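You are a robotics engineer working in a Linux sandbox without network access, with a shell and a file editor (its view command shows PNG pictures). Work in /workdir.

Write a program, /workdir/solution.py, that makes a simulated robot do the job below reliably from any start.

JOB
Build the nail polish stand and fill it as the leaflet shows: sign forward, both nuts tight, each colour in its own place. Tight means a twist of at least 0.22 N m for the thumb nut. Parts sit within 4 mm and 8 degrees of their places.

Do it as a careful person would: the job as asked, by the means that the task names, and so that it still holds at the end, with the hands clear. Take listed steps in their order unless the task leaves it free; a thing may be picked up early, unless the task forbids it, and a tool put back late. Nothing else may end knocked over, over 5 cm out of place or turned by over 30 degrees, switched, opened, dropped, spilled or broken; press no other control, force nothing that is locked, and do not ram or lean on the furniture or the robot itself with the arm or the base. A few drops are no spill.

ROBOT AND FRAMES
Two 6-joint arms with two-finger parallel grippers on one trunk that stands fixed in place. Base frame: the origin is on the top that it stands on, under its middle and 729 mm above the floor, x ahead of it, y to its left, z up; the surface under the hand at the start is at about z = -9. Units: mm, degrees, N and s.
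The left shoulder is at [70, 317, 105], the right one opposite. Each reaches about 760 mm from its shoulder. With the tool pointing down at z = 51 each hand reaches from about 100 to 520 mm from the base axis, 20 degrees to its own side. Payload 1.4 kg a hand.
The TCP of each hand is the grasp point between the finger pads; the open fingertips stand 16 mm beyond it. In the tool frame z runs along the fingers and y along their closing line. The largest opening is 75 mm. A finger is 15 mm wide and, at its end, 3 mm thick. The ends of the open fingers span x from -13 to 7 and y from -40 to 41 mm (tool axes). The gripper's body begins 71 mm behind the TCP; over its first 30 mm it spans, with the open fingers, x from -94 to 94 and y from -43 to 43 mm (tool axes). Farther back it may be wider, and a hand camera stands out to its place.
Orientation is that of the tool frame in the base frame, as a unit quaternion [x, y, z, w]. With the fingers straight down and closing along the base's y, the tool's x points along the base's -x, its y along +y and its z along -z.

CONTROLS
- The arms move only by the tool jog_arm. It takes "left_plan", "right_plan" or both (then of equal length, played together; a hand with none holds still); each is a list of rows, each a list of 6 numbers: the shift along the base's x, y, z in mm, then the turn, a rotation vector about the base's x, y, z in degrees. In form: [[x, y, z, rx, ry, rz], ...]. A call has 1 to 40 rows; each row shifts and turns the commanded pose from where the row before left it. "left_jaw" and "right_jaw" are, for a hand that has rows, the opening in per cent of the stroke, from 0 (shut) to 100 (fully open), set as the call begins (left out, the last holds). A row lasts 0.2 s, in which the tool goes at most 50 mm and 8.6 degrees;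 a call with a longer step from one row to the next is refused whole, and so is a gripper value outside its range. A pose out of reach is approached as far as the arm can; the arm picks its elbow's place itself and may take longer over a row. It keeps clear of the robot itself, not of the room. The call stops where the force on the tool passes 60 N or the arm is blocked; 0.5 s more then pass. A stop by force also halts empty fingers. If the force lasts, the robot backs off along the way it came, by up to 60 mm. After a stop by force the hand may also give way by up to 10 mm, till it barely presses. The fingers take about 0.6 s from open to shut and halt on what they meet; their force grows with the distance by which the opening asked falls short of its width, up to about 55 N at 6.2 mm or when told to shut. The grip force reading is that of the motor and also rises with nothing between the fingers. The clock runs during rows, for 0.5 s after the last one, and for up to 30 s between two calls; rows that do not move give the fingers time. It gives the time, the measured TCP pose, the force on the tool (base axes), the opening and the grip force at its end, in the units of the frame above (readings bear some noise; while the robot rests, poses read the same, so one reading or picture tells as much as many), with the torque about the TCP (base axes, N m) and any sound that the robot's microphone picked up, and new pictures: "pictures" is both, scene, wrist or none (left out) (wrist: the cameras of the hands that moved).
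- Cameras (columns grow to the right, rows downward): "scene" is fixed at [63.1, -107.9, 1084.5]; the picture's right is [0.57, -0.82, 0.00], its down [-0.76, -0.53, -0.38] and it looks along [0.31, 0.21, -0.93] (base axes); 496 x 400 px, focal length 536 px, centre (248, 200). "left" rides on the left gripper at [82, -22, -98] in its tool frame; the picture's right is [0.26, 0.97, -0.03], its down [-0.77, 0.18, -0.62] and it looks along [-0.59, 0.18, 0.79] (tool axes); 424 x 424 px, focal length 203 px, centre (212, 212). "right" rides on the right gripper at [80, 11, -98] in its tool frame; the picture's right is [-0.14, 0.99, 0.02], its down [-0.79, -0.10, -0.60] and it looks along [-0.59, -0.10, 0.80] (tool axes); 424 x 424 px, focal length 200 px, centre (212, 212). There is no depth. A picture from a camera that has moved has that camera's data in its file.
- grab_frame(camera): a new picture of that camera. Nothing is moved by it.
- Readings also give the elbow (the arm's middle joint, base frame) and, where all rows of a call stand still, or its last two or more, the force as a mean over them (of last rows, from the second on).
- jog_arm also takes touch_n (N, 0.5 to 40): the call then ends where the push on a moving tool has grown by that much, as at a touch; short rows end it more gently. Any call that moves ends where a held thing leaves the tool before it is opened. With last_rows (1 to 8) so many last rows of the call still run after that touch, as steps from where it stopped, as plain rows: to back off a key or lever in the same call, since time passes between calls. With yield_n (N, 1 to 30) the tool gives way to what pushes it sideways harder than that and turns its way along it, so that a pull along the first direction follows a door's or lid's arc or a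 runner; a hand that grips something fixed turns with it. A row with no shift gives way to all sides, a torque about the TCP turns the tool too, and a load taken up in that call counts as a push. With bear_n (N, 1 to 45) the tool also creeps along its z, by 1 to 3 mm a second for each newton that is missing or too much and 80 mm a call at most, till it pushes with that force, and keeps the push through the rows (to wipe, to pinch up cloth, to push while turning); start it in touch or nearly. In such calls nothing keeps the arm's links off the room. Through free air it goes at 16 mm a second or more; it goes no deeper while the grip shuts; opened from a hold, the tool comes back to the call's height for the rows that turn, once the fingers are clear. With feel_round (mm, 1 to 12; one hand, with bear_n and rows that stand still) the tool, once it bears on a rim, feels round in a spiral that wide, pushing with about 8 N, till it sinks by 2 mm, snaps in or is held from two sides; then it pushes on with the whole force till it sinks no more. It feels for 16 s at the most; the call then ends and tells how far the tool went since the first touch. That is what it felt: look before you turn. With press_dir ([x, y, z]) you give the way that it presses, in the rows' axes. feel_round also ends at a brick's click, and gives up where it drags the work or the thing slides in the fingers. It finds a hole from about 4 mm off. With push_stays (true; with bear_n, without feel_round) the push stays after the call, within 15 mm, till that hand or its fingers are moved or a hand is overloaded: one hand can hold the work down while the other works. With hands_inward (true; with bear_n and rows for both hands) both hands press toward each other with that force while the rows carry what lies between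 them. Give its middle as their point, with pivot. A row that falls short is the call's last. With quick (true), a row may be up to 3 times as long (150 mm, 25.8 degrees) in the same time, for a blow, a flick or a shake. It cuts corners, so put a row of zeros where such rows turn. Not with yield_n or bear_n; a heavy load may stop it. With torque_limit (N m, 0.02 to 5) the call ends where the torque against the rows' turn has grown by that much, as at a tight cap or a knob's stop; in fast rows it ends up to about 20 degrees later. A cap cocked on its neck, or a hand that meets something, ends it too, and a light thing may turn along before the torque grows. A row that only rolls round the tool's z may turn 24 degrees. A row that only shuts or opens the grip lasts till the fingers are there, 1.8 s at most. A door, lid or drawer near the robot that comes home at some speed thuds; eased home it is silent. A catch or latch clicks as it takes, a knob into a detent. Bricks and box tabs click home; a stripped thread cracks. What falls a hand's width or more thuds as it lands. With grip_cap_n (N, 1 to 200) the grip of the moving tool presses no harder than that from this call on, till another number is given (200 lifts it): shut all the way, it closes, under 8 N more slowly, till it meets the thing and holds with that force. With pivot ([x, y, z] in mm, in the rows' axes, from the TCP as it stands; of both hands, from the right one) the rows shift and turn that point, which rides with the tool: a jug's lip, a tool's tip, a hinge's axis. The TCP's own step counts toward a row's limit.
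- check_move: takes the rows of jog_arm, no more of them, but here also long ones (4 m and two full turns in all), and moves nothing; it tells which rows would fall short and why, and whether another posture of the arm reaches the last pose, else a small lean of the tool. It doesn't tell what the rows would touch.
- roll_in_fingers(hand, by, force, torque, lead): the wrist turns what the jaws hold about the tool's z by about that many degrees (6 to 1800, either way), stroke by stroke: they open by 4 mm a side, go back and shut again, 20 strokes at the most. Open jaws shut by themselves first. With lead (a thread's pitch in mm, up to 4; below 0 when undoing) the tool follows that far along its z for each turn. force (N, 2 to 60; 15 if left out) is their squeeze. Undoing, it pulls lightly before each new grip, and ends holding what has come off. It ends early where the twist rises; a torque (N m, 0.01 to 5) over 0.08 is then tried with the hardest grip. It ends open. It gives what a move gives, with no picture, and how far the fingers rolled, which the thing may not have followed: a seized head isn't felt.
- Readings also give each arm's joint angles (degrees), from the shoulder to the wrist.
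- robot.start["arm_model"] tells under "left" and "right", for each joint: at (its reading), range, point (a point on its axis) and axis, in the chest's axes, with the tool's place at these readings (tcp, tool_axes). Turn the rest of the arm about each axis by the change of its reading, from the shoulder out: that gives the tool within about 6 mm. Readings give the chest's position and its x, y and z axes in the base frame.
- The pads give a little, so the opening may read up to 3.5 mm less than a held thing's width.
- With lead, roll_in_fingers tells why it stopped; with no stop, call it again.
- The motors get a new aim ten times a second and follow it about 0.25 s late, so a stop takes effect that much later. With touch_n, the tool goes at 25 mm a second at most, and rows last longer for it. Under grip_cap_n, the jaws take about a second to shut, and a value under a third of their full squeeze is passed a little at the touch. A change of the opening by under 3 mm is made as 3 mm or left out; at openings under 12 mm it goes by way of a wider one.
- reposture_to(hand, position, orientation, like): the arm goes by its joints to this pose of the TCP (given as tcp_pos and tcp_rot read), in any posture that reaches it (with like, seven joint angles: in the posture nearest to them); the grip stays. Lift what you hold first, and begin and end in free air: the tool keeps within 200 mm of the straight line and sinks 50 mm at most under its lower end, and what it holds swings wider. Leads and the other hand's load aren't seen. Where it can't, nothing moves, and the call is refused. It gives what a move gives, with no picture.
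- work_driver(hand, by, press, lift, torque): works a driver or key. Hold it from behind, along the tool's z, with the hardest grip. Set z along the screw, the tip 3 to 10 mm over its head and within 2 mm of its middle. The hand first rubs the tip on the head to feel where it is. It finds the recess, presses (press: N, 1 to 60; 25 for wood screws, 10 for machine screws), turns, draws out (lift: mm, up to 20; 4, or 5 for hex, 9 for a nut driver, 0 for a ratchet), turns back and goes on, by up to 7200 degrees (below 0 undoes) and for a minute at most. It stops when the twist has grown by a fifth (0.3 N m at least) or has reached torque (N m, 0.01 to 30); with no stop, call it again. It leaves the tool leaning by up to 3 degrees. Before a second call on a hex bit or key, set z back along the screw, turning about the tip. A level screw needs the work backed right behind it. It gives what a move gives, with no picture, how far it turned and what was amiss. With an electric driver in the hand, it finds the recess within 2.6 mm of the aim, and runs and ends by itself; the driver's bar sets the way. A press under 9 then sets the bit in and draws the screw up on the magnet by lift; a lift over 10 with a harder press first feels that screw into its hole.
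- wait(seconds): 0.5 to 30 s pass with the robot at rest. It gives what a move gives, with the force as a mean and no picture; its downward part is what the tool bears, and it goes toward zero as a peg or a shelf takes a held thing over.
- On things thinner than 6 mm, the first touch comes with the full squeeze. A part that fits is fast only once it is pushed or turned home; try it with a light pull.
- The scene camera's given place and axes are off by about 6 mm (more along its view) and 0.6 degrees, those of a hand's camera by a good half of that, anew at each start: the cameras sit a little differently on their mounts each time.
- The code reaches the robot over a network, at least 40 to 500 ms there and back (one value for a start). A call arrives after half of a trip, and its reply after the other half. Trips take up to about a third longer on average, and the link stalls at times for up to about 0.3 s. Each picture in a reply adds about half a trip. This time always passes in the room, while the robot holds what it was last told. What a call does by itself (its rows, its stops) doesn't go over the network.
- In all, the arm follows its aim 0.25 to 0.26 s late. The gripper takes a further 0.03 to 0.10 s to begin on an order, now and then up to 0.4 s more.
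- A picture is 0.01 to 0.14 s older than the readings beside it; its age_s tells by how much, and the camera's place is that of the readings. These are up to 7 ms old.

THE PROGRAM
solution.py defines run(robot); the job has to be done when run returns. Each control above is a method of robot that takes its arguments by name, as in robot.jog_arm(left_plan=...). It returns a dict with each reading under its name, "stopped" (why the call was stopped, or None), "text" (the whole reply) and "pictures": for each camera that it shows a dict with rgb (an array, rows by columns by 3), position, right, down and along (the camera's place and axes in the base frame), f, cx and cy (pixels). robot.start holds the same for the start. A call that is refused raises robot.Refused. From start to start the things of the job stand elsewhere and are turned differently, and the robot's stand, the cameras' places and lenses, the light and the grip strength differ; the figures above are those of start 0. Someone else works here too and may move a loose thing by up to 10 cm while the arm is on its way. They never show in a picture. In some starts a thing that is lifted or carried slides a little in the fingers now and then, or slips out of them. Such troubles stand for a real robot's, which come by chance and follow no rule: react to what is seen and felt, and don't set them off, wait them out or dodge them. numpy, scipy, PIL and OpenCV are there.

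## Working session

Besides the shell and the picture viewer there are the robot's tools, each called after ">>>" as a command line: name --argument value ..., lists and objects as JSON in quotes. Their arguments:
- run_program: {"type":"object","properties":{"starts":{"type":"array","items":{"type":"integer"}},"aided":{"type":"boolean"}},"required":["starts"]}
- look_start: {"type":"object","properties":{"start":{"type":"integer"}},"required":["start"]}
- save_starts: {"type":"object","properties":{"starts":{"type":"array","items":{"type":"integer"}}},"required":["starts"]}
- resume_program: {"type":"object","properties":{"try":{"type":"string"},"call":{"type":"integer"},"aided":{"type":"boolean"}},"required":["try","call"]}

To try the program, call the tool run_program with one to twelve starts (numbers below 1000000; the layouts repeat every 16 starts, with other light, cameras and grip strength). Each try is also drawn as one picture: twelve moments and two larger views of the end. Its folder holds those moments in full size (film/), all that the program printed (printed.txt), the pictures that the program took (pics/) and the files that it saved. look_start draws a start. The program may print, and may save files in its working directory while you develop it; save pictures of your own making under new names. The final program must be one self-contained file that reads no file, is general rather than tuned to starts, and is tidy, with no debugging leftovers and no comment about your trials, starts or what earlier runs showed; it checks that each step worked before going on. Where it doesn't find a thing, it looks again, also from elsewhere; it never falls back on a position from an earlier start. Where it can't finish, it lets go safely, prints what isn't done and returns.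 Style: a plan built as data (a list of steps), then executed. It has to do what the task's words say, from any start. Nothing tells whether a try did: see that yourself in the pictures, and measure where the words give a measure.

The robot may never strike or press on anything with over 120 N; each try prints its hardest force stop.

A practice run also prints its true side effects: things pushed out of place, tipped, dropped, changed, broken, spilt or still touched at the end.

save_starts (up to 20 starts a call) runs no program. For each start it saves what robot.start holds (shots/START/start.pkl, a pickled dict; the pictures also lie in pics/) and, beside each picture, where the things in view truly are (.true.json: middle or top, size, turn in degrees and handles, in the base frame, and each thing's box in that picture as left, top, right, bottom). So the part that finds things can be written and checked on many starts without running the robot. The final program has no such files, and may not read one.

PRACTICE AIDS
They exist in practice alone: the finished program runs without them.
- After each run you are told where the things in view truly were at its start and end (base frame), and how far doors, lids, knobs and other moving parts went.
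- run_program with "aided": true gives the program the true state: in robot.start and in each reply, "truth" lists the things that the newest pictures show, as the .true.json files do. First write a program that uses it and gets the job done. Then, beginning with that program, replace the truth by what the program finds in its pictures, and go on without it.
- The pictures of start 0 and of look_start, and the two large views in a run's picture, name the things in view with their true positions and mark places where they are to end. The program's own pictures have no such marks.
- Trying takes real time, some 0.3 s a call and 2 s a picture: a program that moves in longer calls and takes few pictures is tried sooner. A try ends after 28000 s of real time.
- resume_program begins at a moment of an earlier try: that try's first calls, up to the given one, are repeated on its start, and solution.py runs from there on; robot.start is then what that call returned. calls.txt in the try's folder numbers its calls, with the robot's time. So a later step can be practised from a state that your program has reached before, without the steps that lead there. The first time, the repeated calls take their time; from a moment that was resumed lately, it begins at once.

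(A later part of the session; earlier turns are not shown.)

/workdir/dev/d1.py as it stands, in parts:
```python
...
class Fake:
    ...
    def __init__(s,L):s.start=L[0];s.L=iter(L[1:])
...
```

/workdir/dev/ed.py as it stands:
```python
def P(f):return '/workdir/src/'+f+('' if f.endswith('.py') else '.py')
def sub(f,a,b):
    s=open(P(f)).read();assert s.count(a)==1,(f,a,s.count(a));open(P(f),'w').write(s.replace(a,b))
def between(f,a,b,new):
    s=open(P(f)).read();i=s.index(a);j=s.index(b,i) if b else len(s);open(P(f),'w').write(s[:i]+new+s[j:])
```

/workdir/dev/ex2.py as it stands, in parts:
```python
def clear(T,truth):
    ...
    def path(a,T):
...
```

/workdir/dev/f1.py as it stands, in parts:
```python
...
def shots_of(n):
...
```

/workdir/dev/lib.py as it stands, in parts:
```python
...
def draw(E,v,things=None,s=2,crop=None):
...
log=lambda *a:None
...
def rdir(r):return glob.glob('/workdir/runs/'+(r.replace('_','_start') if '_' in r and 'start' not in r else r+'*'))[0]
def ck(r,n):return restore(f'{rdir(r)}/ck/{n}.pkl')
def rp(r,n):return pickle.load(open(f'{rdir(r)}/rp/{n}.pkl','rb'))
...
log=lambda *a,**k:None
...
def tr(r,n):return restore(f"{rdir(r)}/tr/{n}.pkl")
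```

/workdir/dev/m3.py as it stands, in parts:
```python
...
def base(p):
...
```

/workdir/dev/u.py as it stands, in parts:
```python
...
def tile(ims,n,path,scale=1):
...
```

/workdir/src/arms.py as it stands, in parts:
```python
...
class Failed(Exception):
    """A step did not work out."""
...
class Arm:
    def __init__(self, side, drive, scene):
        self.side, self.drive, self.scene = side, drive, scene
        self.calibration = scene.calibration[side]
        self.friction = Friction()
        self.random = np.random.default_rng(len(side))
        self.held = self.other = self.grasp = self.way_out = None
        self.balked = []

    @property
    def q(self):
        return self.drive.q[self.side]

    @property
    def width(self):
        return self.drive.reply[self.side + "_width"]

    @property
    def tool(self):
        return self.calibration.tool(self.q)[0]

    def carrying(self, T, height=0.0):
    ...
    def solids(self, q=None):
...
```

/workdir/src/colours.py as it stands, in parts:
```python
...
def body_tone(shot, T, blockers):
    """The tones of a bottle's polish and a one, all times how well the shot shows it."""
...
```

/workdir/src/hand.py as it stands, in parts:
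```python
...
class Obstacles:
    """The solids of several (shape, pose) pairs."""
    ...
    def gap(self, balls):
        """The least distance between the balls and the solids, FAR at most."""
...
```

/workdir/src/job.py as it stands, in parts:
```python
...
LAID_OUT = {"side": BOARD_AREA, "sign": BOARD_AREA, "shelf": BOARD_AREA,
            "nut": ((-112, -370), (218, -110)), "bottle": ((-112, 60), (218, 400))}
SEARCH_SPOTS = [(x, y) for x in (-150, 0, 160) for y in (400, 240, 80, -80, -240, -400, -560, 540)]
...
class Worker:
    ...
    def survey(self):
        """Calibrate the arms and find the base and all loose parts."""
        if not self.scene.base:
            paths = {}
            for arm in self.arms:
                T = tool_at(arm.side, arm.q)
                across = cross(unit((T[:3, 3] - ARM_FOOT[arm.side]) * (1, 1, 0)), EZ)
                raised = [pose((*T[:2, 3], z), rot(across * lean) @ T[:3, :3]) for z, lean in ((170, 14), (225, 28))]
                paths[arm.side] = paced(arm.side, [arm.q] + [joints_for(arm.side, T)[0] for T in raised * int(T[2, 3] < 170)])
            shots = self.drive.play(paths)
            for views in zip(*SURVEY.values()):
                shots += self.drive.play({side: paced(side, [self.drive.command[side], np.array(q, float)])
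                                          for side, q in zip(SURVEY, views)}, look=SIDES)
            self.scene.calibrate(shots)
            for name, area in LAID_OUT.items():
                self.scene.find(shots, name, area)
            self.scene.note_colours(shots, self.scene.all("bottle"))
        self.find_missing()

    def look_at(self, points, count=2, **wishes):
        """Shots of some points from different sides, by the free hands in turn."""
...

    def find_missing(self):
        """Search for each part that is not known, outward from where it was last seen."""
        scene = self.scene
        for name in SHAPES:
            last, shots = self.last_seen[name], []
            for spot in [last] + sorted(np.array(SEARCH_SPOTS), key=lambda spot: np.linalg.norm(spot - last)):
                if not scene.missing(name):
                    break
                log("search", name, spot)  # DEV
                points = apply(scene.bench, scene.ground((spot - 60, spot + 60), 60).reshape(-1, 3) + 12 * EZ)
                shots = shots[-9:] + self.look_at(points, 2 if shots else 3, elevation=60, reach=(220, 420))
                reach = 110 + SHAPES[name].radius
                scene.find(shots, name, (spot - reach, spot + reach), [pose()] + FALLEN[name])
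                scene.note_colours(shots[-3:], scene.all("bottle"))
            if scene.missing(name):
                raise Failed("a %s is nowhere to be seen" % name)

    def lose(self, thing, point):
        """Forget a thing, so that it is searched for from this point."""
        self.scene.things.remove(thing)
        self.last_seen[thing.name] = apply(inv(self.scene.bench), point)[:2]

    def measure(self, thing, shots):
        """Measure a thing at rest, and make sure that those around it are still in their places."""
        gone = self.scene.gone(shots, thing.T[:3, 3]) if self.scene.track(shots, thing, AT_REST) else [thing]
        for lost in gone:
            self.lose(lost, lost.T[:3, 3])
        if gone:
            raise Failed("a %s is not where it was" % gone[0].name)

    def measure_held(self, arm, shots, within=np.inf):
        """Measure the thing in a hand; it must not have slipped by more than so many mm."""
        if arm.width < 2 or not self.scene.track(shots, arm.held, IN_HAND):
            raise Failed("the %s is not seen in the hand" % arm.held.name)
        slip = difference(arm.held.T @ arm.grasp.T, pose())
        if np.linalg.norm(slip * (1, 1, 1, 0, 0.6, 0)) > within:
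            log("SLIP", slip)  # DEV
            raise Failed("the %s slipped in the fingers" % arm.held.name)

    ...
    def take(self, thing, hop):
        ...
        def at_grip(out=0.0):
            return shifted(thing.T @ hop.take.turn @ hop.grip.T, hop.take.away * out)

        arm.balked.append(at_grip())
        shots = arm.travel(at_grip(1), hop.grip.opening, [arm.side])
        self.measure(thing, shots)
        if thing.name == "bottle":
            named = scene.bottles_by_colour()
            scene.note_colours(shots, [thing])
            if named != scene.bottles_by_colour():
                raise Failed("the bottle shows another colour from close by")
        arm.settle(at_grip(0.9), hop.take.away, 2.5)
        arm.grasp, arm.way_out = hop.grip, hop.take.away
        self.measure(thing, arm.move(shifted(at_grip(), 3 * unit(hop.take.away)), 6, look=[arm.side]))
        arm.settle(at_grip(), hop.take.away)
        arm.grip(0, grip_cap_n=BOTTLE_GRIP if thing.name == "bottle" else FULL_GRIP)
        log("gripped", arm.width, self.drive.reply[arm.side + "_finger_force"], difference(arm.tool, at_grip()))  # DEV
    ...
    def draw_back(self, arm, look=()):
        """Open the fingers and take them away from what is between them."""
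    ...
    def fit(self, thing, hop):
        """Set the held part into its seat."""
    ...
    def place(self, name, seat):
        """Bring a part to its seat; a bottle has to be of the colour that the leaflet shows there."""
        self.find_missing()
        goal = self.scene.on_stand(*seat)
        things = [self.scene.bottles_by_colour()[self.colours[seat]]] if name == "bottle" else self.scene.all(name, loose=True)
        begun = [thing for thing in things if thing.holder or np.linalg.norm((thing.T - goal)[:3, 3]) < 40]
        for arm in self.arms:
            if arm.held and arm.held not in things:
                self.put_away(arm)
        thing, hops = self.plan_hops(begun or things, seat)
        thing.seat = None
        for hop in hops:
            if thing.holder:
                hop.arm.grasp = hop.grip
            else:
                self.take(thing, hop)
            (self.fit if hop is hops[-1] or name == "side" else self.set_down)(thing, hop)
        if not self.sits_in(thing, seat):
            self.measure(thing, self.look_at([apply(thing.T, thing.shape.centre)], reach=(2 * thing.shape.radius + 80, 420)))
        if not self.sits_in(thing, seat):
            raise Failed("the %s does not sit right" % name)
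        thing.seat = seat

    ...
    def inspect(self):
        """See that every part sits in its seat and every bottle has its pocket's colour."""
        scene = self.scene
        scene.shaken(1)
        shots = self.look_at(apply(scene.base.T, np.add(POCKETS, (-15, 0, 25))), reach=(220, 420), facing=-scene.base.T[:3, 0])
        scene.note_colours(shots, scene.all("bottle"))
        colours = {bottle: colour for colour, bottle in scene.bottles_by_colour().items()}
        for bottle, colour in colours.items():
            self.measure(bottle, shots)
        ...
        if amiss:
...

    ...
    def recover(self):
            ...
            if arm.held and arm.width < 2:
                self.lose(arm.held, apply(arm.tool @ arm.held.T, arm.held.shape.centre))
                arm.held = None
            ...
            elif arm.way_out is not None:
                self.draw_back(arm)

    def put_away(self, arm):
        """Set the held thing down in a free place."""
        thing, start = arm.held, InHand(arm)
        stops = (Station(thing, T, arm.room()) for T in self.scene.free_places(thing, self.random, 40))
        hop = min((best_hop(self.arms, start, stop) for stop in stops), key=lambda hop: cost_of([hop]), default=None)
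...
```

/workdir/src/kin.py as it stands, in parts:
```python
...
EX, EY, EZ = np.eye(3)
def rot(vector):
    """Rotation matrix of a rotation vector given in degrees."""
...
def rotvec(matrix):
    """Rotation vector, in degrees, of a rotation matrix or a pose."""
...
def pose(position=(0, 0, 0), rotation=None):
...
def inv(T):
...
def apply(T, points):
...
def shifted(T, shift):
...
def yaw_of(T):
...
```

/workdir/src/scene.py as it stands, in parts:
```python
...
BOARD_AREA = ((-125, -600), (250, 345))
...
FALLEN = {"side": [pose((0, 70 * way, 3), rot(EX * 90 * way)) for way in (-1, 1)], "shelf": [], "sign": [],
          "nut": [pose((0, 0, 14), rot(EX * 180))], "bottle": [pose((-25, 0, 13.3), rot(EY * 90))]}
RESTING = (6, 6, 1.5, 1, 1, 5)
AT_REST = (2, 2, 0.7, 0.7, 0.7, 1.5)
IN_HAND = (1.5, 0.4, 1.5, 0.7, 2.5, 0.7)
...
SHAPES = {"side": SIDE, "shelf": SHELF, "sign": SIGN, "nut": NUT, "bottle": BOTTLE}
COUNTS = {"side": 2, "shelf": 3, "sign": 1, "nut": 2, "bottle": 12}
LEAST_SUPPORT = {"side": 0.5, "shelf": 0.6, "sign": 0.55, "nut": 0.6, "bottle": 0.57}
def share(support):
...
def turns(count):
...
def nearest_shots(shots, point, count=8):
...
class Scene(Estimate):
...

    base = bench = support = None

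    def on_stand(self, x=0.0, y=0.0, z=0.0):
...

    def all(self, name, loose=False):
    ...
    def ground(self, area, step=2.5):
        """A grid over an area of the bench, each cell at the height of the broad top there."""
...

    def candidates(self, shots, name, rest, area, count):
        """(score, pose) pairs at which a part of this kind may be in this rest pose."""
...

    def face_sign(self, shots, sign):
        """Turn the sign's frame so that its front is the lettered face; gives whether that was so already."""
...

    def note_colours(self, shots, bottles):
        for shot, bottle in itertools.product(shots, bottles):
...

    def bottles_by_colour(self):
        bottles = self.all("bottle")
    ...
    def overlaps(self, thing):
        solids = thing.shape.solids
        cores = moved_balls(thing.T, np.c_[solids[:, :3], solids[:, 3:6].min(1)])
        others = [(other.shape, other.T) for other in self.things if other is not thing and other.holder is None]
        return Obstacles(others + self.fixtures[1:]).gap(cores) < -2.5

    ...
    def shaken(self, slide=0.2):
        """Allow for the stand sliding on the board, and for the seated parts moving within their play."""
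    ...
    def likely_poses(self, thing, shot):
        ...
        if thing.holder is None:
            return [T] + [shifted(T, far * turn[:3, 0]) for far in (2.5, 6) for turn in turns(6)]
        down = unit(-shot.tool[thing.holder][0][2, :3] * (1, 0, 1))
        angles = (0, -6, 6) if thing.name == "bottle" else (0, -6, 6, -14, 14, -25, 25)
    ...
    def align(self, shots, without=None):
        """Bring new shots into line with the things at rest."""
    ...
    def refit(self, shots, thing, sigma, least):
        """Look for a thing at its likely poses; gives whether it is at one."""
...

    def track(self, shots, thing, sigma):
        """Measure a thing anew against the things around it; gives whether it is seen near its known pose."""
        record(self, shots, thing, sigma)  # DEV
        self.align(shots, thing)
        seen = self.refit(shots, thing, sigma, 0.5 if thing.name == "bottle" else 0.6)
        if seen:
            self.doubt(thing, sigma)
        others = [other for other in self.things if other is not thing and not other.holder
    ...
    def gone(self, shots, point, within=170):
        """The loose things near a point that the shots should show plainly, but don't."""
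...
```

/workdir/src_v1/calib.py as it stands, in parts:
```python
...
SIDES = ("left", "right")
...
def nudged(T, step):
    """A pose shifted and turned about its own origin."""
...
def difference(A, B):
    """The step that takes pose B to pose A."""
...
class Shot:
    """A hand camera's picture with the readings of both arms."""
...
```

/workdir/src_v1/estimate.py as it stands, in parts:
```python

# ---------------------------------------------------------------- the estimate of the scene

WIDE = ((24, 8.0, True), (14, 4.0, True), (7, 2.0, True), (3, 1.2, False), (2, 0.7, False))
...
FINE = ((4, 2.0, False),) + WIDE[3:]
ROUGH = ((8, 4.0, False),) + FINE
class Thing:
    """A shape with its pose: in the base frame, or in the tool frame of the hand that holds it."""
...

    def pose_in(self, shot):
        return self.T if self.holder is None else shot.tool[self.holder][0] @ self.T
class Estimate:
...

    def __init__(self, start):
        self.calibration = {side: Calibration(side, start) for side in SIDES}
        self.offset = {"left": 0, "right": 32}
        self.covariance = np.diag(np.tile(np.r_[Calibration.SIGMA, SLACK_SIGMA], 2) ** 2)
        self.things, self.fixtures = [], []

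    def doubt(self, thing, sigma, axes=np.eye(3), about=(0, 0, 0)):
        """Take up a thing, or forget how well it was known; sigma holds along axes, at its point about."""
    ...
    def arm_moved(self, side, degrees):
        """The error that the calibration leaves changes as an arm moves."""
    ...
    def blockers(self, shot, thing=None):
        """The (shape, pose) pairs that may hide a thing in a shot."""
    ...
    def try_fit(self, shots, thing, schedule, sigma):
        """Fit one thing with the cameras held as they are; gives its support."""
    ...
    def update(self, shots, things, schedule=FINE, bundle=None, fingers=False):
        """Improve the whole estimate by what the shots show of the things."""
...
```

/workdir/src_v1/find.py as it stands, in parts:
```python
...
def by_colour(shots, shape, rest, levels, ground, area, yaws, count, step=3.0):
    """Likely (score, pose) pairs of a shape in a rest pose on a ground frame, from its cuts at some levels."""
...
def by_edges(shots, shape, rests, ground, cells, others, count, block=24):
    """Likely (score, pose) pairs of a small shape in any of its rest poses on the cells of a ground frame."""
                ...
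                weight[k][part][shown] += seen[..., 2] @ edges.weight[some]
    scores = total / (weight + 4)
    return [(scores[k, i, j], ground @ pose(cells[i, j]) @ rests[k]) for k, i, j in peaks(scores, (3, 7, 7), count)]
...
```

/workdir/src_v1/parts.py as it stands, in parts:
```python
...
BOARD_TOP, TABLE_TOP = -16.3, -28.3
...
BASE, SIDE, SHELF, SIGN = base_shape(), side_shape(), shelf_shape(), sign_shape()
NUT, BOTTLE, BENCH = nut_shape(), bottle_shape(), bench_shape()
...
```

```bash
cd /workdir/dev && cat > p1.py <<'EOF'
from ed import *
sub('find','scores = total / (weight + 4)','scores = total / (weight + 20)')
between('scene','    def candidates(self','    def face_sign(','''    def candidates(self, shots, name, rest, area):
        """Poses at which a part of this kind may be in this rest pose, the likeliest first."""
        board, shape, upright = shifted(self.bench, EZ * BOARD_TOP), SHAPES[name], abs(rest[2, 2]) > 0.9
        if name in ("nut", "bottle"):
            others = [(thing.shape, thing.T) for thing in self.things if not thing.holder] + self.fixtures
            guesses = by_edges(shots, shape, [turn @ rest for turn in turns(1 if upright else 36)], self.bench,
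                               self.ground(area), others, 400)
        elif name == "side":
            guesses = by_colour(shots, shape, rest, (35, 60, 100) if upright else (5,), board, area, np.arange(0, 360, 5), 12)
        else:
            levels = (10,) if name == "shelf" else (5, 30)
            guesses = [guess for lift in (10, 0) for guess in
                       by_colour(shots, shape, rest, levels, shifted(board, EZ * lift), area, np.arange(-90, 90, 4), 10)]
        return [T for _, T in sorted(guesses, key=lambda guess: -guess[0])]

    def missing(self, name):
        return COUNTS[name] - len(self.all(name))

    def merit(self, shots, thing, sigma):
        """Fit a thing that is only suspected; gives how well the shots bear it out."""
        if self.overlaps(thing):
            return 0
        schedule = {"side": ROUGH, "shelf": WIDE[1:], "sign": WIDE[1:]}.get(thing.name, FINE)
        support = self.try_fit(nearest_shots(shots, thing.middle), thing, schedule, sigma)
        mirage = any(np.linalg.norm(difference(thing.T, T)) < 15 for T in self.mirages)
        return 0 if mirage or self.overlaps(thing) else share(support)

    def suspects(self, shots, name, area, rests, sigma, count):
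        """Things of a kind that the shots may show in an area, the likeliest first."""
        things = []
        for rest in rests:
            guesses = (Thing(name, SHAPES[name], T) for T in self.candidates(shots, name, rest, area))
            things += itertools.islice(itertools.filterfalse(self.overlaps, guesses), count)
        merits = {thing: self.merit(shots, thing, sigma) for thing in things}
        return sorted((thing for thing in things if merits[thing] > 0.4), key=merits.get, reverse=True)

    def find(self, shots, name, area):
        """Take up the parts of a kind as they are laid out, as far as the shots show them."""
        sigma = LYING_ANYHOW if name == "side" else RESTING
        for rest in [pose()] + FALLEN["bottle"] * (name == "bottle"):
            for thing in self.suspects(shots, name, area, [rest], sigma, 2 * self.missing(name) + 8) if self.missing(name) else ():
                if self.missing(name) and self.merit(shots, thing, sigma) > LEAST_SUPPORT[name]:
                    self.doubt(thing, sigma)
                    support = self.update(nearest_shots(shots, thing.middle), [thing], FINE[1:])
                    log("found", name, (inv(self.base.T) @ thing.T)[:3, 3], rotvec(inv(self.base.T) @ thing.T), share(support[thing]))  # DEV

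    def stand_seen(self):
        """Whether the last shots leave the stand where it was."""
        good, total = sum((support for thing, support in self.support.items() if thing.seat), np.zeros(2))
        log("stand", good, total, file="stand.txt")  # DEV
        return good > 0.3 * (total - 100)

    def find_stand(self, shots):
        """Find the stand after it has been moved, with all that is on it."""
        before, fits = self.base.T, []
        parts = {thing: inv(before) @ thing.T for thing in self.things if thing.seat}
        guesses = by_colour(shots, BASE, pose(), [-2, 10], before, ((-130, -130), (130, 130)), np.arange(-60, 61, 4), 6)
        for T in [before] + [T for _, T in guesses]:
            self.move_stand(parts, T)
            fits.append((share(self.try_fit(shots, self.base, WIDE[1:], (20, 20, 0.1, 0.01, 0.01, 8))), self.base.T))
        self.move_stand(parts, max(fits, key=lambda fit: fit[0])[1])
        log("STAND", difference(self.base.T, before), [fit[0] for fit in fits])  # DEV
        self.shaken(4)
        self.support = self.update(shots, [thing for thing in self.things if not thing.holder], ROUGH)

    @staticmethod
    def move_stand(parts, T):
        for thing, on_base in parts.items():
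            thing.T = T @ on_base

''')
sub('scene','RESTING = (6, 6, 1.5, 1, 1, 5)\n','LYING_ANYHOW = (8, 8, 3, 4, 4, 6)\nRESTING = (6, 6, 1.5, 1, 1, 5)\n')
sub('scene','''    base = bench = support = None
''','''    def __init__(self, start):
        super().__init__(start)
        self.base = self.bench = None
        self.support, self.mirages = {}, []
''')
sub('scene','''        return Obstacles(others + self.fixtures[1:]).gap(cores) < -2.5''','''        return Obstacles(others + self.fixtures[thing.name == "side":]).gap(cores) < -2.5''')
sub('scene','''            return [T] + [shifted(T, far * turn[:3, 0]) for far in (2.5, 6) for turn in turns(6)]
''','''            swung = [pose(thing.middle, rot(EZ * angle)) @ pose(-thing.middle) @ T for angle in (-8, 8, -16, 16)]
            return [T] + swung * int(T[2, 2] < 0.9) + [shifted(T, far * turn[:3, 0]) for far in (2.5, 6) for turn in turns(6)]
''')
sub('estimate','''    def pose_in(self, shot):''','''    @property
    def middle(self):
        return apply(self.T, self.shape.centre)

    def pose_in(self, shot):''')
between('job','    def find_missing(self):','    def lose(','''    def find_missing(self):
        """Search for each part that is not known, outward from where it was last seen."""
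        scene = self.scene
        for name in SHAPES:
            last, shots = self.last_seen[name], []
            for spot in [last] + sorted(np.array(SEARCH_SPOTS), key=lambda spot: np.linalg.norm(spot - last)):
                if not scene.missing(name):
                    break
                log("search", name, spot)  # DEV
                points = apply(scene.bench, scene.ground((spot - 60, spot + 60), 60).reshape(-1, 3) + 12 * EZ)
                shots = shots[-9:] + self.look_at(points, 2 if shots else 3, elevation=60, reach=(220, 420))
                reach, doubts = 110 + SHAPES[name].radius, 0
                for thing in scene.suspects(shots, name, (spot - reach, spot + reach), [pose()] + FALLEN[name], LYING_ANYHOW, 40):
                    if scene.missing(name) and doubts < 2 and scene.merit(shots, thing, LYING_ANYHOW) > 0.45:
                        doubts += not self.confirm(thing, shots)
            if scene.missing(name):
                scene.mirages.clear()
                raise Failed("a %s is nowhere to be seen" % name)

    def confirm(self, thing, shots):
        """Look at a suspected thing from close by, and take it up if it is there."""
        scene, suspected = self.scene, thing.T
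        scene.doubt(thing, LYING_ANYHOW)
        close = self.look_at([thing.middle], elevation=55, reach=(1.5 * thing.shape.radius + 100, 420))
        shots = close + nearest_shots(shots, thing.middle, 2)
        if not scene.refit(shots, thing, AT_REST, LEAST_SUPPORT[thing.name] + 0.05):
            scene.things.remove(thing)
            scene.mirages.append(suspected)
            return False
        scene.track(shots, thing, LYING_ANYHOW)
        scene.note_looks(shots, [thing])
        log("found", thing.name, (inv(scene.base.T) @ thing.T)[:3, 3], thing.T[:3, 2], share(scene.support.get(thing, (0, 0))))  # DEV
        return True

''')
sub('job','''            self.scene.note_colours(shots, self.scene.all("bottle"))
        self.find_missing()''','''            self.scene.note_looks(shots, self.scene.things)
        self.find_missing()''')
sub('job','scene.note_colours(shots, [thing])','scene.note_looks(shots, [thing])')
sub('job','scene.note_colours(shots, scene.all("bottle"))','scene.note_looks(shots, scene.all("bottle"))')
between('scene','    def note_colours(','    def bottles_by_colour(','''    def note_looks(self, shots, things):
        """Note the colours of the bottles and the lettered face of the sign."""
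        for thing in things:
            if thing.name == "sign":
                self.face_sign(shots, thing)
            elif thing.name == "bottle":
                thing.tone = thing.tone + sum(body_tone(shot, thing.pose_in(shot), self.blockers(shot, thing)) for shot in shots)

''')
sub('job','''        gone = self.scene.gone(shots, thing.T[:3, 3]) if self.scene.track(shots, thing, AT_REST) else [thing]
''','''        gone = self.scene.gone(shots, thing.T[:3, 3]) if self.track(shots, thing, AT_REST) else [thing]
''')
sub('job','''    def measure(self, thing, shots):''','''    def track(self, shots, thing, sigma):
        seen = self.scene.track(shots, thing, sigma)
        if not self.scene.stand_seen():
            raise Failed("the stand is not where it was")
        return seen

    def measure(self, thing, shots):''')
sub('job','if arm.width < 2 or not self.scene.track(shots, arm.held, IN_HAND):','if arm.width < 2 or not self.track(shots, arm.held, IN_HAND):')
sub('job','''                self.draw_back(arm)

    def put_away''','''                self.draw_back(arm)
        if not self.scene.stand_seen():
            corners = apply(self.scene.base.T, list(itertools.product((-90, 90), (-120, 120), (10,))))
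            self.scene.find_stand(self.look_at(corners, 4, elevation=55, reach=(340, 460)))

    def put_away''')
sub('job','self.look_at([apply(thing.T, thing.shape.centre)], reach','self.look_at([thing.middle], reach')
sub('job','apply(arm.tool @ arm.held.T, arm.held.shape.centre)','apply(arm.tool, arm.held.middle)')
sub('scene','0.5 if thing.name == "bottle" else 0.6','0.55 if thing.name == "bottle" else 0.6')
EOF
python p1.py; cat d1.py; cat f1.py
```

```text
from lib import *
os.makedirs('/workdir/runs/000_start0/ck',exist_ok=True);os.chdir('/workdir/runs/000_start0')
exec(_s[_s.index('def checkpoint'):_s.index('def restore')]) if '_s' in dir() else None
import lib
class Fake:
    Refused=Exception
    def __init__(s,L):s.start=L[0];s.L=iter(L[1:])
    def jog_arm(s,**k):return next(s.L)
for n in map(int,sys.argv[1:]):
    w=Worker(Rec(Fake(slog(n))));t0=time.process_time();w.find_missing=lambda:None;L=[]
    lib.log=lambda *a,**k:L.append(a) if a[0]=='lettering' else None
    w.survey();del w.find_missing
    print(n,{k:w.scene.missing(k) for k in SHAPES if w.scene.missing(k)},np.array(L[0][1:]),name_colours([b.tone[:3]/b.tone[3] for b in w.scene.all('bottle')],IN_BOTTLE)[1:],'t %.1f'%(time.process_time()-t0),flush=True)
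    with open(f'ck/{n}.pkl','wb') as f:lib._P(f).dump((0,(w,)))
from lib import *
import lib
def shots_of(n):
    w,=ck('000_0',n);E=w.scene;S=[Shot(d,s,E.calibration) for d in slog(n)[1:] for s in SIDES if s in d.get('pictures',{})]
    for v in S:v.slack={s:np.zeros(6) for s in SIDES};v.refresh()
    return w,E,S
if __name__=='__main__':
  for n in map(int,sys.argv[1:]):
    w,E,S=shots_of(n);E.things=[t for t in E.things if t.name!='bottle'];L=[]
    lib.log=lambda *a,**k:L.append(a);COUNTS['bottle']=14;LEAST_SUPPORT['bottle']=.3
    E.find(S,'bottle',LAID_OUT['bottle']);E.note_colours(S,E.all('bottle'))
    print(n,' '.join('%d/%.0f'%(100*a[4],100*spatial.distance.cdist([b.tone[:3]/b.tone[3]*TONE_WEIGHTS],IN_BOTTLE*TONE_WEIGHTS).min()) for a,b in zip(L,E.all('bottle'))),flush=True)
```

```bash
cd /workdir/dev && cat > p1.py <<'EOF'
from ed import *
between('scene','        for rest in [pose()] + FALLEN["bottle"] * (name == "bottle"):','    def stand_seen','''        for thing in self.suspects(shots, name, area, [pose()], sigma, 2 * COUNTS[name] + 6):
            if self.missing(name) and self.merit(shots, thing, sigma) > LEAST_SUPPORT[name]:
                self.doubt(thing, sigma)
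                support = self.update(nearest_shots(shots, thing.middle), [thing], FINE[1:])
                log("found", name, (inv(self.base.T) @ thing.T)[:3, 3], rotvec(inv(self.base.T) @ thing.T), share(support[thing]))  # DEV

''')
EOF
python p1.py; (python d1.py 96 97 98 99 100 101 102 103 > /tmp/a.txt 2>&1 &  python d1.py 104 105 106 107 108 109 110 111 > /tmp/b.txt 2>&1; wait); cat /tmp/a.txt /tmp/b.txt
```

```text
96 {} [0.34 0.  ] (np.float64(0.23219708735834416), np.float64(0.10121223008808028)) t 13.5
97 {} [0.43 0.  ] (np.float64(0.09984490222467492), np.float64(0.13672887112606097)) t 13.5
98 {} [-0.16  0.  ] (np.float64(0.14631262723820807), np.float64(0.0752886556792132)) t 13.2
99 {} [-0.16  0.  ] (np.float64(0.3224290127355529), np.float64(0.12117985573712803)) t 13.3
100 {} [-0.17  0.  ] (np.float64(0.11989062656227066), np.float64(0.11875549575779008)) t 13.3
101 {} [-0.17  0.  ] (np.float64(0.06765638286264206), np.float64(0.09638600792409968)) t 13.2
102 {} [-0.17  0.  ] (np.float64(0.050915633901549184), np.float64(0.09183289968567077)) t 12.6
103 {} [-0.16  0.  ] (np.float64(0.26215514648339144), np.float64(0.10845218659002398)) t 12.7
104 {'shelf': 1} [-0.16  0.  ] (np.float64(0.08328408951062284), np.float64(0.09584639072340513)) t 12.9
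105 {'bottle': 1} [-0.15  0.  ] (np.float64(0.17980881883182265), np.float64(0.10731500004794248)) t 13.6
106 {'bottle': 2} [-0.17  0.  ] (np.float64(0.1214693601978128), np.float64(0.031876276575825355)) t 12.7
107 {} [-0.17  0.  ] (np.float64(0.1032829762645183), np.float64(0.11578011398650878)) t 12.9
108 {} [-0.18  0.  ] (np.float64(0.10607077366742954), np.float64(0.11666480145432115)) t 12.7
109 {'bottle': 1} [-0.15  0.  ] (np.float64(0.19762413181857483), np.float64(0.08959056150711833)) t 13.5
110 {} [0.18 0.  ] (np.float64(0.07575832664406534), np.float64(0.05246939546851001)) t 12.5
111 {} [0.14 0.  ] (np.float64(0.18037826552738054), np.float64(0.11076716213056612)) t 12.3
```

```bash
cd /workdir/dev && cat > f4.py <<'EOF'
from f1 import *
w,E,S=shots_of(104)
for t in E.things:
    if t.name in('shelf','sign'):print(t.name,(inv(E.bench)@t.T)[:3,3].round(),yaw_of(inv(E.bench)@t.T))
for T in E.candidates(S,'shelf',pose(),BOARD_AREA)[:12]:
    t=Thing('shelf',SHELF,T);o=E.overlaps(t);a=(inv(E.bench)@T)[:3,3].round();s=share(E.try_fit(nearest_shots(S,t.middle),t,WIDE[1:],RESTING));print(a,o,E.overlaps(t),round(s,2),(inv(E.bench)@t.T)[:3,3].round(),round(yaw_of(inv(E.bench)@t.T)))
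p=apply(E.bench,(80,-440,0))
tile([draw(E,v,s=1) for v in nearest_shots(S,p,6)],3,'/workdir/v/a.png',1)
EOF
python f4.py
```

```text
sign [ 190. -448.   -6.] 170.92360913569794
shelf [  59. -438.   -6.] -0.06472347207856552
shelf [ 116. -457.   -6.] 1.6632256823545135
[ 229. -225.  -16.] False False 0.23 [ 239. -227.  -17.] 0
[ 226. -273.   -6.] False False 0.12 [ 229. -277.   -7.] 0
[ 226. -204.   -6.] False False 0.18 [ 230. -202.   -7.] 0
[  55. -438.   -6.] True True 0.91 [  59. -438.   -6.] 0
[  61. -438.  -16.] False True 0.71 [  62. -436.  -11.] 2
[ 118. -456.   -6.] True True 0.92 [ 117. -456.   -6.] 2
[  76. -579.  -16.] False False 0.21 [  76. -584.  -17.] -89
[ 118. -489.   -6.] True True 0.52 [ 117. -492.   -6.] 2
[139. 324.  -6.] False False 0.14 [144. 322.  -6.] -89
[ -38. -432.   -6.] False False 0.5 [ -38. -430.   -4.] -15
[226. 234.  -6.] False False 0.41 [234. 237.  -8.] 1
[229. 234. -16.] False True 0.38 [239. 234. -15.] 0
```

View /workdir/v/a.png

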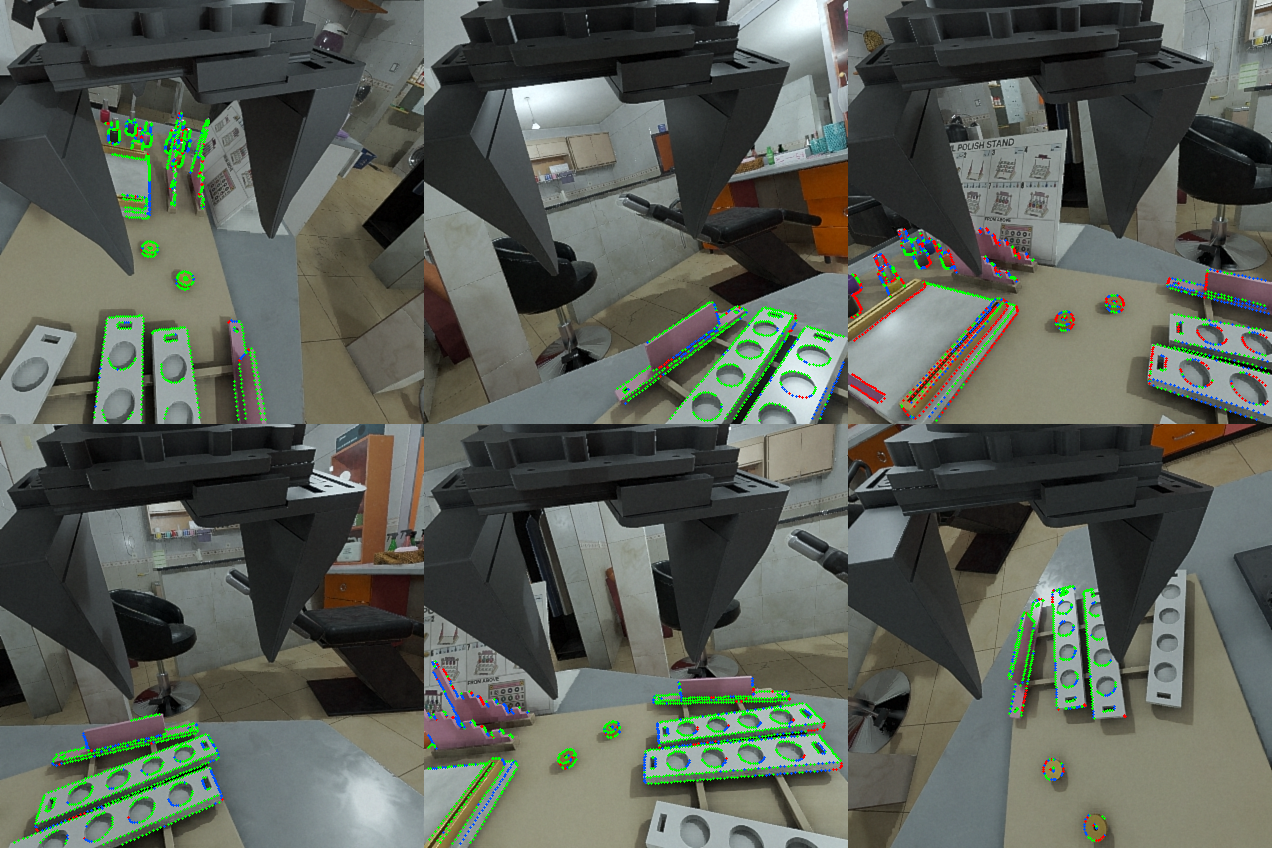

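```bash
cd /workdir/dev && python - <<'EOF'
from ed import *
sub('scene','2 * COUNTS[name] + 6','2 * COUNTS[name] + 14')
sub('scene','np.arange(-90, 90, 4), 10)]','np.arange(-90, 90, 4), 15)]')
EOF
cat > f2.py <<'EOF'
from lib import *
import lib
w=ck('027_119',734)[0];E=w.scene;E.mirages=[]
S=[Shot(d,s,E.calibration) for n in range(735,741) if os.path.exists(rdir('027_119')+'/rp/%d.pkl'%n) for d in [rp('027_119',n)] for s in SIDES if s in d['pictures']]
for v in S:
    for s in SIDES:E.arm_moved(s,40)
    v.slack={s:E.calibration[s].slack for s in SIDES};E.align([v])
lib.log=lambda *a,**k:print(*a)
spot=w.last_seen['bottle'];t0=time.process_time()
L=E.suspects(S,'bottle',(spot-150,spot+150),[pose()]+FALLEN['bottle'],LYING_ANYHOW,40)
print(time.process_time()-t0)
for t in L[:6]:
    print(round(E.merit(S,t,LYING_ANYHOW),2),(inv(E.bench)@t.T)[:3,3].round(),t.T[:3,2].round(2));E.refit(S,t,AT_REST,.5)
parts={t:inv(E.base.T)@t.T for t in E.things if t.seat};T0=E.base.T
E.align(S);print(E.stand_seen())
for d in ((60,-50,0,0,0,15),(-20,10,0,0,0,-4),(5,3,0,0,0,2)):
    E.move_stand(parts,nudged(T0,np.array(d,float)));E.align(S[-2:]);print(E.stand_seen());t0=time.process_time()
    E.find_stand(S);print(difference(E.base.T,T0),E.stand_seen(),time.process_time()-t0)
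EOF
python f2.py; python d1.py 104
```

```text
4.010324874
0 [-14. -39.  71.] [0.22 0.97 0.06]
track bottle [ 0.2   0.21 -0.17 -0.07 -0.08  0.03] 0.5575482264641427 229.48667575803614
0.43 [-9. -4. 73.] [-0.32 -0.95  0.04]
LOST bottle [0. 0. 0. 0. 0. 0.] 0.5 207.34235027297262
0.41 [ -9. -39.  73.] [-0.02  1.    0.01]
track bottle [-0.64 -0.01 -1.91  0.2   0.06 -0.63] 0.5096362240147218 227.7056229102514
0.43 [-46.  19.  50.] [ 0.23  0.97 -0.01]
LOST bottle [0. 0. 0. 0. 0. 0.] 0.5 144.64879225695358
0 [25.  8. 95.] [-0.13 -0.99  0.1 ]
LOST bottle [0. 0. 0. 0. 0. 0.] 0.5 215.39474617564312
0.37 [ 21. -34. 100.] [0.03 1.   0.01]
LOST bottle [0. 0. 0. 0. 0. 0.] 0.5 223.66294178943116
stand 2517.0881280387953 2942.9213058618757
True
stand 464.43605157906495 2022.5331184708666
False
STAND [ 10.65   3.49  -0.02  -0.01  -0.09 -51.13] [np.float64(0.22891736592934356), np.float64(0.34605726897653283), np.float64(0.23466284138178192), np.float64(0.2704499755241371), np.float64(0.3104154680986042), np.float64(0.31205960296517155), np.float64(0.30623844802612626)]
stand 927.5077127579759 3049.1451730538756
[ 70.56 -46.62  -0.02  -0.02  -0.09 -35.76] True 0.7073429329999996
stand 425.0016419838465 1630.1566849908854
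False
STAND [19.69 -9.55  0.03  0.    0.01  4.02] [np.float64(0.36152960684265484), np.float64(0.30986250344272737), np.float64(0.6809567253483315), np.float64(0.2536911545911901), np.float64(0.2675427909768103), np.float64(0.21068104377417465), np.float64(0.2495488827253197)]
stand 2625.7684170178745 2952.9750146685874
[-0.42  0.05  0.03  0.    0.01 -0.09] True 0.675157209
stand 575.074134919093 1953.859968020917
True
STAND [-5.34 -1.92 -0.01 -0.    0.   -2.16] [np.float64(0.5710693390294399), np.float64(0.3500449004744378), np.float64(0.2629394955998165), np.float64(0.24607582348385865), np.float64(0.2287730967366568), np.float64(0.23707328160989877), np.float64(0.5275851182836542)]
stand 2621.2055211743013 2952.359718665313
[-0.34  0.   -0.01  0.    0.   -0.08] True 0.6915681219999996
104 {'shelf': 1} [-0.16  0.  ] (np.float64(0.08328408951062284), np.float64(0.09584639072340513)) t 12.7
```

```bash
cd /workdir/dev && python - <<'EOF'
from ed import *
sub('scene','[-2, 10], before, ((-130, -130), (130, 130)), np.arange(-60, 61, 4), 6)','[10], before, ((-130, -130), (130, 130)), np.arange(-60, 61, 4), 12)')
sub('scene','solids[:, 3:6].min(1)])','0.7 * solids[:, 3:6].min(1)])')
sub('scene','.gap(cores) < -2.5','.gap(cores) < -1.7')
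sub('scene','good > 0.3 * (total - 100)','good > 0.42 * (total - 100)')
EOF
python f2.py | cut -c1-150
cat > f5.py <<'EOF'
from lib import *
import lib
o=[]
for r in ('027_99','027_114','027_96','027_119'):
    L=sorted(int(f[:-4]) for f in os.listdir(rdir(r)+'/tr'))
    for n in L[1::2]:
        E=tr(r,n)[0]
        if E.support:
            g,t=sum((s for th,s in E.support.items() if th.seat),np.zeros(2));o.append((g-.42*(t-100),g/(t+1e-9),t,r,n))
for x in sorted(o)[:5]:print(x)
for x in sorted([x for x in o if x[2]>150],key=lambda x:x[1])[:8]:print(x)
EOF
python f5.py
```

```text
4.9851664940000004
0.51 [-14. -39.  71.] [0.22 0.97 0.06]
track bottle [ 0.2   0.21 -0.17 -0.07 -0.08  0.03] 0.5575482264641427 229.48667575803614
0.43 [-9. -4. 73.] [-0.32 -0.95  0.04]
LOST bottle [0. 0. 0. 0. 0. 0.] 0.5 207.34235027297262
0.41 [ -9. -39.  73.] [-0.02  1.    0.01]
track bottle [-0.64 -0.01 -1.91  0.2   0.06 -0.63] 0.5096362240147218 227.7056229102514
0.43 [-46.  19.  50.] [ 0.23  0.97 -0.01]
LOST bottle [0. 0. 0. 0. 0. 0.] 0.5 144.64879225695358
0.4 [25.  8. 95.] [-0.13 -0.99  0.1 ]
LOST bottle [0. 0. 0. 0. 0. 0.] 0.5 215.39474617564312
0.37 [ 21. -34. 100.] [0.03 1.   0.01]
LOST bottle [0. 0. 0. 0. 0. 0.] 0.5 223.66294178943116
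stand 2517.0881280387953 2942.9213058618757
True
stand 464.43605157906495 2022.5331184708666
False
STAND [-47.8   49.8   -0.06  -0.    -0.03 -15.61] [np.float64(0.22891736592934356), np.float64(0.3444611263637458), np.float64(0.2701260253968525), np
stand 1168.5361168584238 3133.812199122059
[11.18 -0.41 -0.06 -0.01 -0.03 -0.18] False 1.1061591809999989
stand 420.21989189971106 1623.1576583747888
False
STAND [19.72 -9.5  -0.01  0.    0.01  4.07] [np.float64(0.36621620838281), np.float64(0.6961671387878022), np.float64(0.2873693526637614), np.float64(
stand 2622.1999913465684 2953.795272995675
[-0.48  0.16 -0.01  0.    0.01 -0.06] True 1.0306085620000012
stand 588.7928574750904 1953.1936723642293
False
STAND [-5.39 -1.86 -0.02  0.    0.   -2.13] [np.float64(0.5780205633855403), np.float64(0.5200994084738645), np.float64(0.27369825617663085), np.float
stand 2614.25504384496 2951.6937087734755
[-0.41  0.11 -0.02  0.    0.   -0.07] True 1.0703763829999993
(np.float64(40.962709114290675), np.float64(0.40170843373613424), np.float64(56.70869684681725), '027_99', 894)
(np.float64(42.0), np.float64(0.0), np.float64(0.0), '027_114', 124)
(np.float64(42.0), np.float64(0.0), np.float64(0.0), '027_114', 130)
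(np.float64(42.0), np.float64(0.0), np.float64(0.0), '027_114', 169)
(np.float64(42.0), np.float64(0.0), np.float64(0.0), '027_114', 176)
(np.float64(80.88032825939234), np.float64(0.6194562303069507), np.float64(194.93163085925408), '027_96', 42)
(np.float64(88.57056032426485), np.float64(0.6681721561939188), np.float64(187.65425194278038), '027_96', 46)
(np.float64(459.57863089175476), np.float64(0.7077738606274661), np.float64(1451.0651870206445), '027_99', 880)
(np.float64(111.93869785593523), np.float64(0.7172901709916508), np.float64(235.2539864400095), '027_114', 48)
(np.float64(101.46267834077406), np.float64(0.738650318446092), np.float64(186.60793634227952), '027_119', 58)
(np.float64(113.90405696499597), np.float64(0.7435301822237548), np.float64(222.24837407757926), '027_114', 44)
(np.float64(107.73418911612208), np.float64(0.7470548265180389), np.float64(200.9882863225363), '027_114', 59)
(np.float64(448.70698901892746), np.float64(0.7498980671260493), np.float64(1232.8262258741292), '027_99', 882)
```

```bash
cd /workdir/dev && python - <<'EOF'
from ed import *
sub('scene','np.arange(-60, 61, 4), 12)','np.arange(-60, 61, 4), 6)')
sub('scene','[before] + [T for _, T in guesses]:','[before] + [T @ pose(EX * along) for _, T in guesses for along in (0, -12, 12)]:')
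sub('job','LEAST_SUPPORT[thing.name] + 0.05','LEAST_SUPPORT[thing.name]')
EOF
python f2.py | cut -c1-100 | tail -12 | grep -v -i stand
cat > f4.py <<'EOF'
from f1 import *
w,E,S=shots_of(104)
t=Thing('shelf',SHELF,E.bench@pose((-38,-432,-6),rot(EZ*-14)))
for k in range(3):
    s=E.try_fit(nearest_shots(S,t.middle),t,WIDE[1:],LYING_ANYHOW);print(s,(inv(E.bench)@t.T)[:3,3].round(),rotvec(inv(E.bench)@t.T))
for dy in (-20,-10,10,20):
    t.T=E.bench@pose((-38,-432,-6),rot(EZ*-14))@pose(EY*dy);s=E.try_fit(nearest_shots(S,t.middle),t,WIDE[1:],LYING_ANYHOW);print(dy,s,(inv(E.bench)@t.T)[:3,3].round(),rotvec(inv(E.bench)@t.T))
t.T=E.bench@pose((-38,-432,-6),rot(EZ*-14));s=E.try_fit(nearest_shots(S,t.middle),t,WIDE[1:],LYING_ANYHOW)
tile([draw(E,v,[t],s=1) for v in nearest_shots(S,t.middle,6)],3,'/workdir/v/a.png',1)
EOF
python f4.py
```

```text
[-0.5   0.18 -0.04 -0.01 -0.03 -0.13] True 1.2861185299999995
False
[-0.41  0.16  0.    0.    0.01 -0.11] True 1.2419203659999987
False
[-0.34  0.12 -0.02 -0.    0.   -0.1 ] True 1.2648260429999993
[137.54 251.97] [ -38. -430.   -5.] [ -0.42  -1.56 -15.41]
[136.78 252.01] [ -38. -429.   -4.] [ -0.3  -1.  -15.4]
[134.85 253.57] [ -38. -429.   -4.] [ -0.25  -0.62 -15.4 ]
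-20 [231.71 233.77] [ -42. -444.   -4.] [ -0.07  -0.07 -15.35]
-10 [231.71 233.77] [ -42. -444.   -4.] [ -0.07  -0.08 -15.35]
10 [185.12 344.78] [ -38. -430.   -6.] [ -0.83  -3.73 -15.42]
20 [286.01 507.7 ] [ -30. -402.   -5.] [ -0.54  -1.08 -15.55]
```

View /workdir/v/a.png

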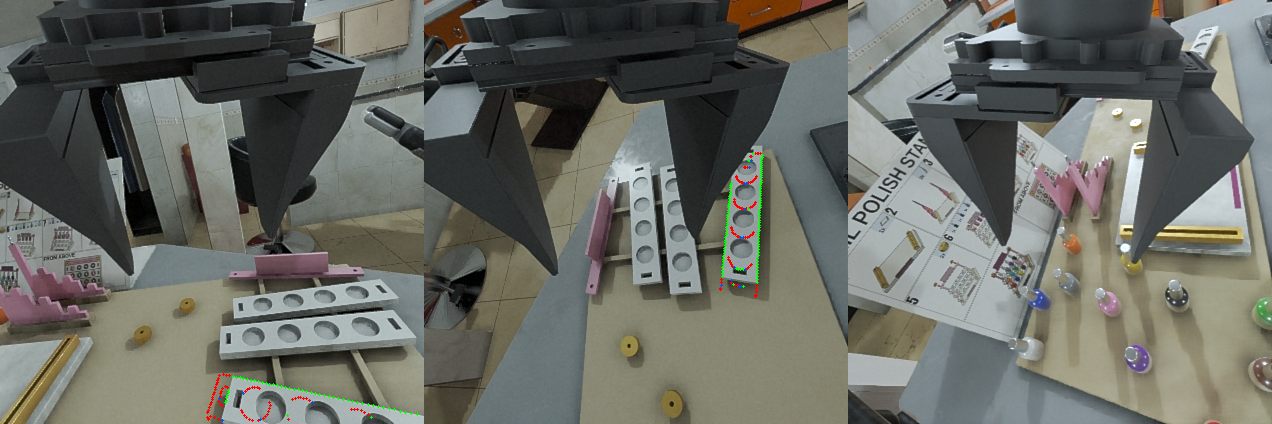

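```bash
cd /workdir/dev && python - <<'EOF'
from ed import *
between('scene','            guesses = [guess for lift in (10, 0)','        return [T for _, T in sorted','''            guesses = [(score, T @ pose(EY * along)) for lift in (10, 0) for score, T in
                       by_colour(shots, shape, rest, levels, shifted(board, EZ * lift), area, np.arange(-90, 90, 4), 12)
                       for along in (0, -14, 14)]
''')
sub('scene','def suspects(self, shots, name, area, rests, sigma, count):','def suspects(self, shots, name, area, rests, sigma, count=48):')
sub('scene',', sigma, 2 * COUNTS[name] + 14)',', sigma)')
sub('job',', LYING_ANYHOW, 40)',', LYING_ANYHOW)')
sub('scene','''            return [T] + swung * int(T[2, 2] < 0.9) + [shifted(T, far * turn[:3, 0]) for far in (2.5, 6) for turn in turns(6)]
''','''            slid = [shifted(T, far * turn[:3, 0]) for far in (2.5, 6) for turn in turns(6)]
            lengthwise = [T @ pose(EY * along) for along in (-14, 14) if thing.shape.half[1] > 100]
            return [T] + swung * int(T[2, 2] < 0.9) + slid + lengthwise
''')
EOF
(python d1.py 96 97 98 99 100 101 102 103 > /tmp/a.txt 2>&1 &  python d1.py 104 105 106 107 108 109 110 111 > /tmp/b.txt 2>&1; wait); cat /tmp/a.txt /tmp/b.txt | sed 's/(np.*) t/t/'
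```

```text
96 {} [0.34 0.  ] t 22.7
97 {} [0.43 0.  ] t 22.2
98 {'bottle': 1} [-0.15  0.  ] t 22.7
99 {} [-0.16  0.  ] t 23.5
100 {} [-0.17  0.  ] t 22.0
101 {} [-0.17  0.  ] t 19.5
102 {} [-0.17  0.  ] t 20.4
103 {} [-0.16  0.  ] t 20.7
104 {} [-0.16  0.  ] t 21.6
105 {'bottle': 1} [-0.15  0.  ] t 22.6
106 {'bottle': 2} [-0.17  0.  ] t 21.6
107 {} [-0.17  0.  ] t 22.9
108 {} [-0.18  0.  ] t 21.8
109 {'bottle': 1} [-0.15  0.  ] t 20.4
110 {} [0.18 0.  ] t 19.9
111 {} [0.14 0.  ] t 19.7
```

```bash
cd /workdir/dev && cat > f4.py <<'EOF'
from f1 import *
w,E,S=shots_of(98)
for t in E.things:print(t.name,(inv(E.bench)@t.T)[:3,3].round(),rotvec(inv(E.bench)@t.T).round())
EOF
python f4.py
```

```text
base [0. 0. 0.] [0. 0. 0.]
side [137. -12. -17.] [ 0. -0. 90.]
side [176. -14. -17.] [ 0. -0. 86.]
sign [ 194. -421.   -6.] [  0.   0. 175.]
shelf [  59. -438.   -6.] [ 0. -0.  1.]
shelf [ 118. -455.   -7.] [ 0.  0. -1.]
shelf [ -32. -449.   -6.] [  0.   0. -10.]
nut [ 195. -253.  -17.] [-0. -0.  0.]
nut [ 202. -140.  -17.] [-1. -1. -0.]
bottle [-52. 226. -16.] [ 1.  1. -3.]
bottle [-96. 220. -17.] [ 0.  0. -1.]
bottle [105. 167. -16.] [ 0.  0. -0.]
bottle [203. 205. -15.] [-0. -0.  0.]
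bottle [ 34. 198. -17.] [ 1.  0. -3.]
bottle [-92. 292. -17.] [ 1.  0. -3.]
bottle [ 84. 318. -16.] [ 1. -1. -1.]
bottle [ 32. 238. -16.] [-1. -0.  0.]
bottle [ 80. 236. -17.] [ 0.  0. -0.]
bottle [-30. 310. -18.] [ 1.  0. -7.]
bottle [175. 128. -17.] [ 0. -2. -1.]
```

```bash
cd /workdir/dev && cat >> f4.py <<'EOF'
import lib
print('---')
for k,T in enumerate(E.candidates(S,'bottle',pose(),LAID_OUT['bottle'])[:5]):
    t=Thing('bottle',BOTTLE,T);a=(inv(E.bench)@T)[:3,3].round();print(a,E.overlaps(t),E.merit(S,t,RESTING),E.merit(S,t,RESTING),(inv(E.bench)@t.T)[:3,3].round())
p=apply(E.bench,(80,240,0))
tile([draw(E,v,s=1) for v in nearest_shots(S,p,3)],3,'/workdir/v/a.png',1)
EOF
python f4.py | sed -n '/---/,$p'
```

```text
---
[136. 268. -16.] False 0.5645473407622489 0.5925303552459195 [136. 268. -17.]
[-69. 102.   0.] True 0 0 [-69. 102.   0.]
[-57. 110.   0.] True 0 0 [-57. 110.   0.]
[-89. 105.   0.] False 0 0 [-88. 106.   1.]
[166. 128. -16.] True 0 0 [166. 128. -16.]
```

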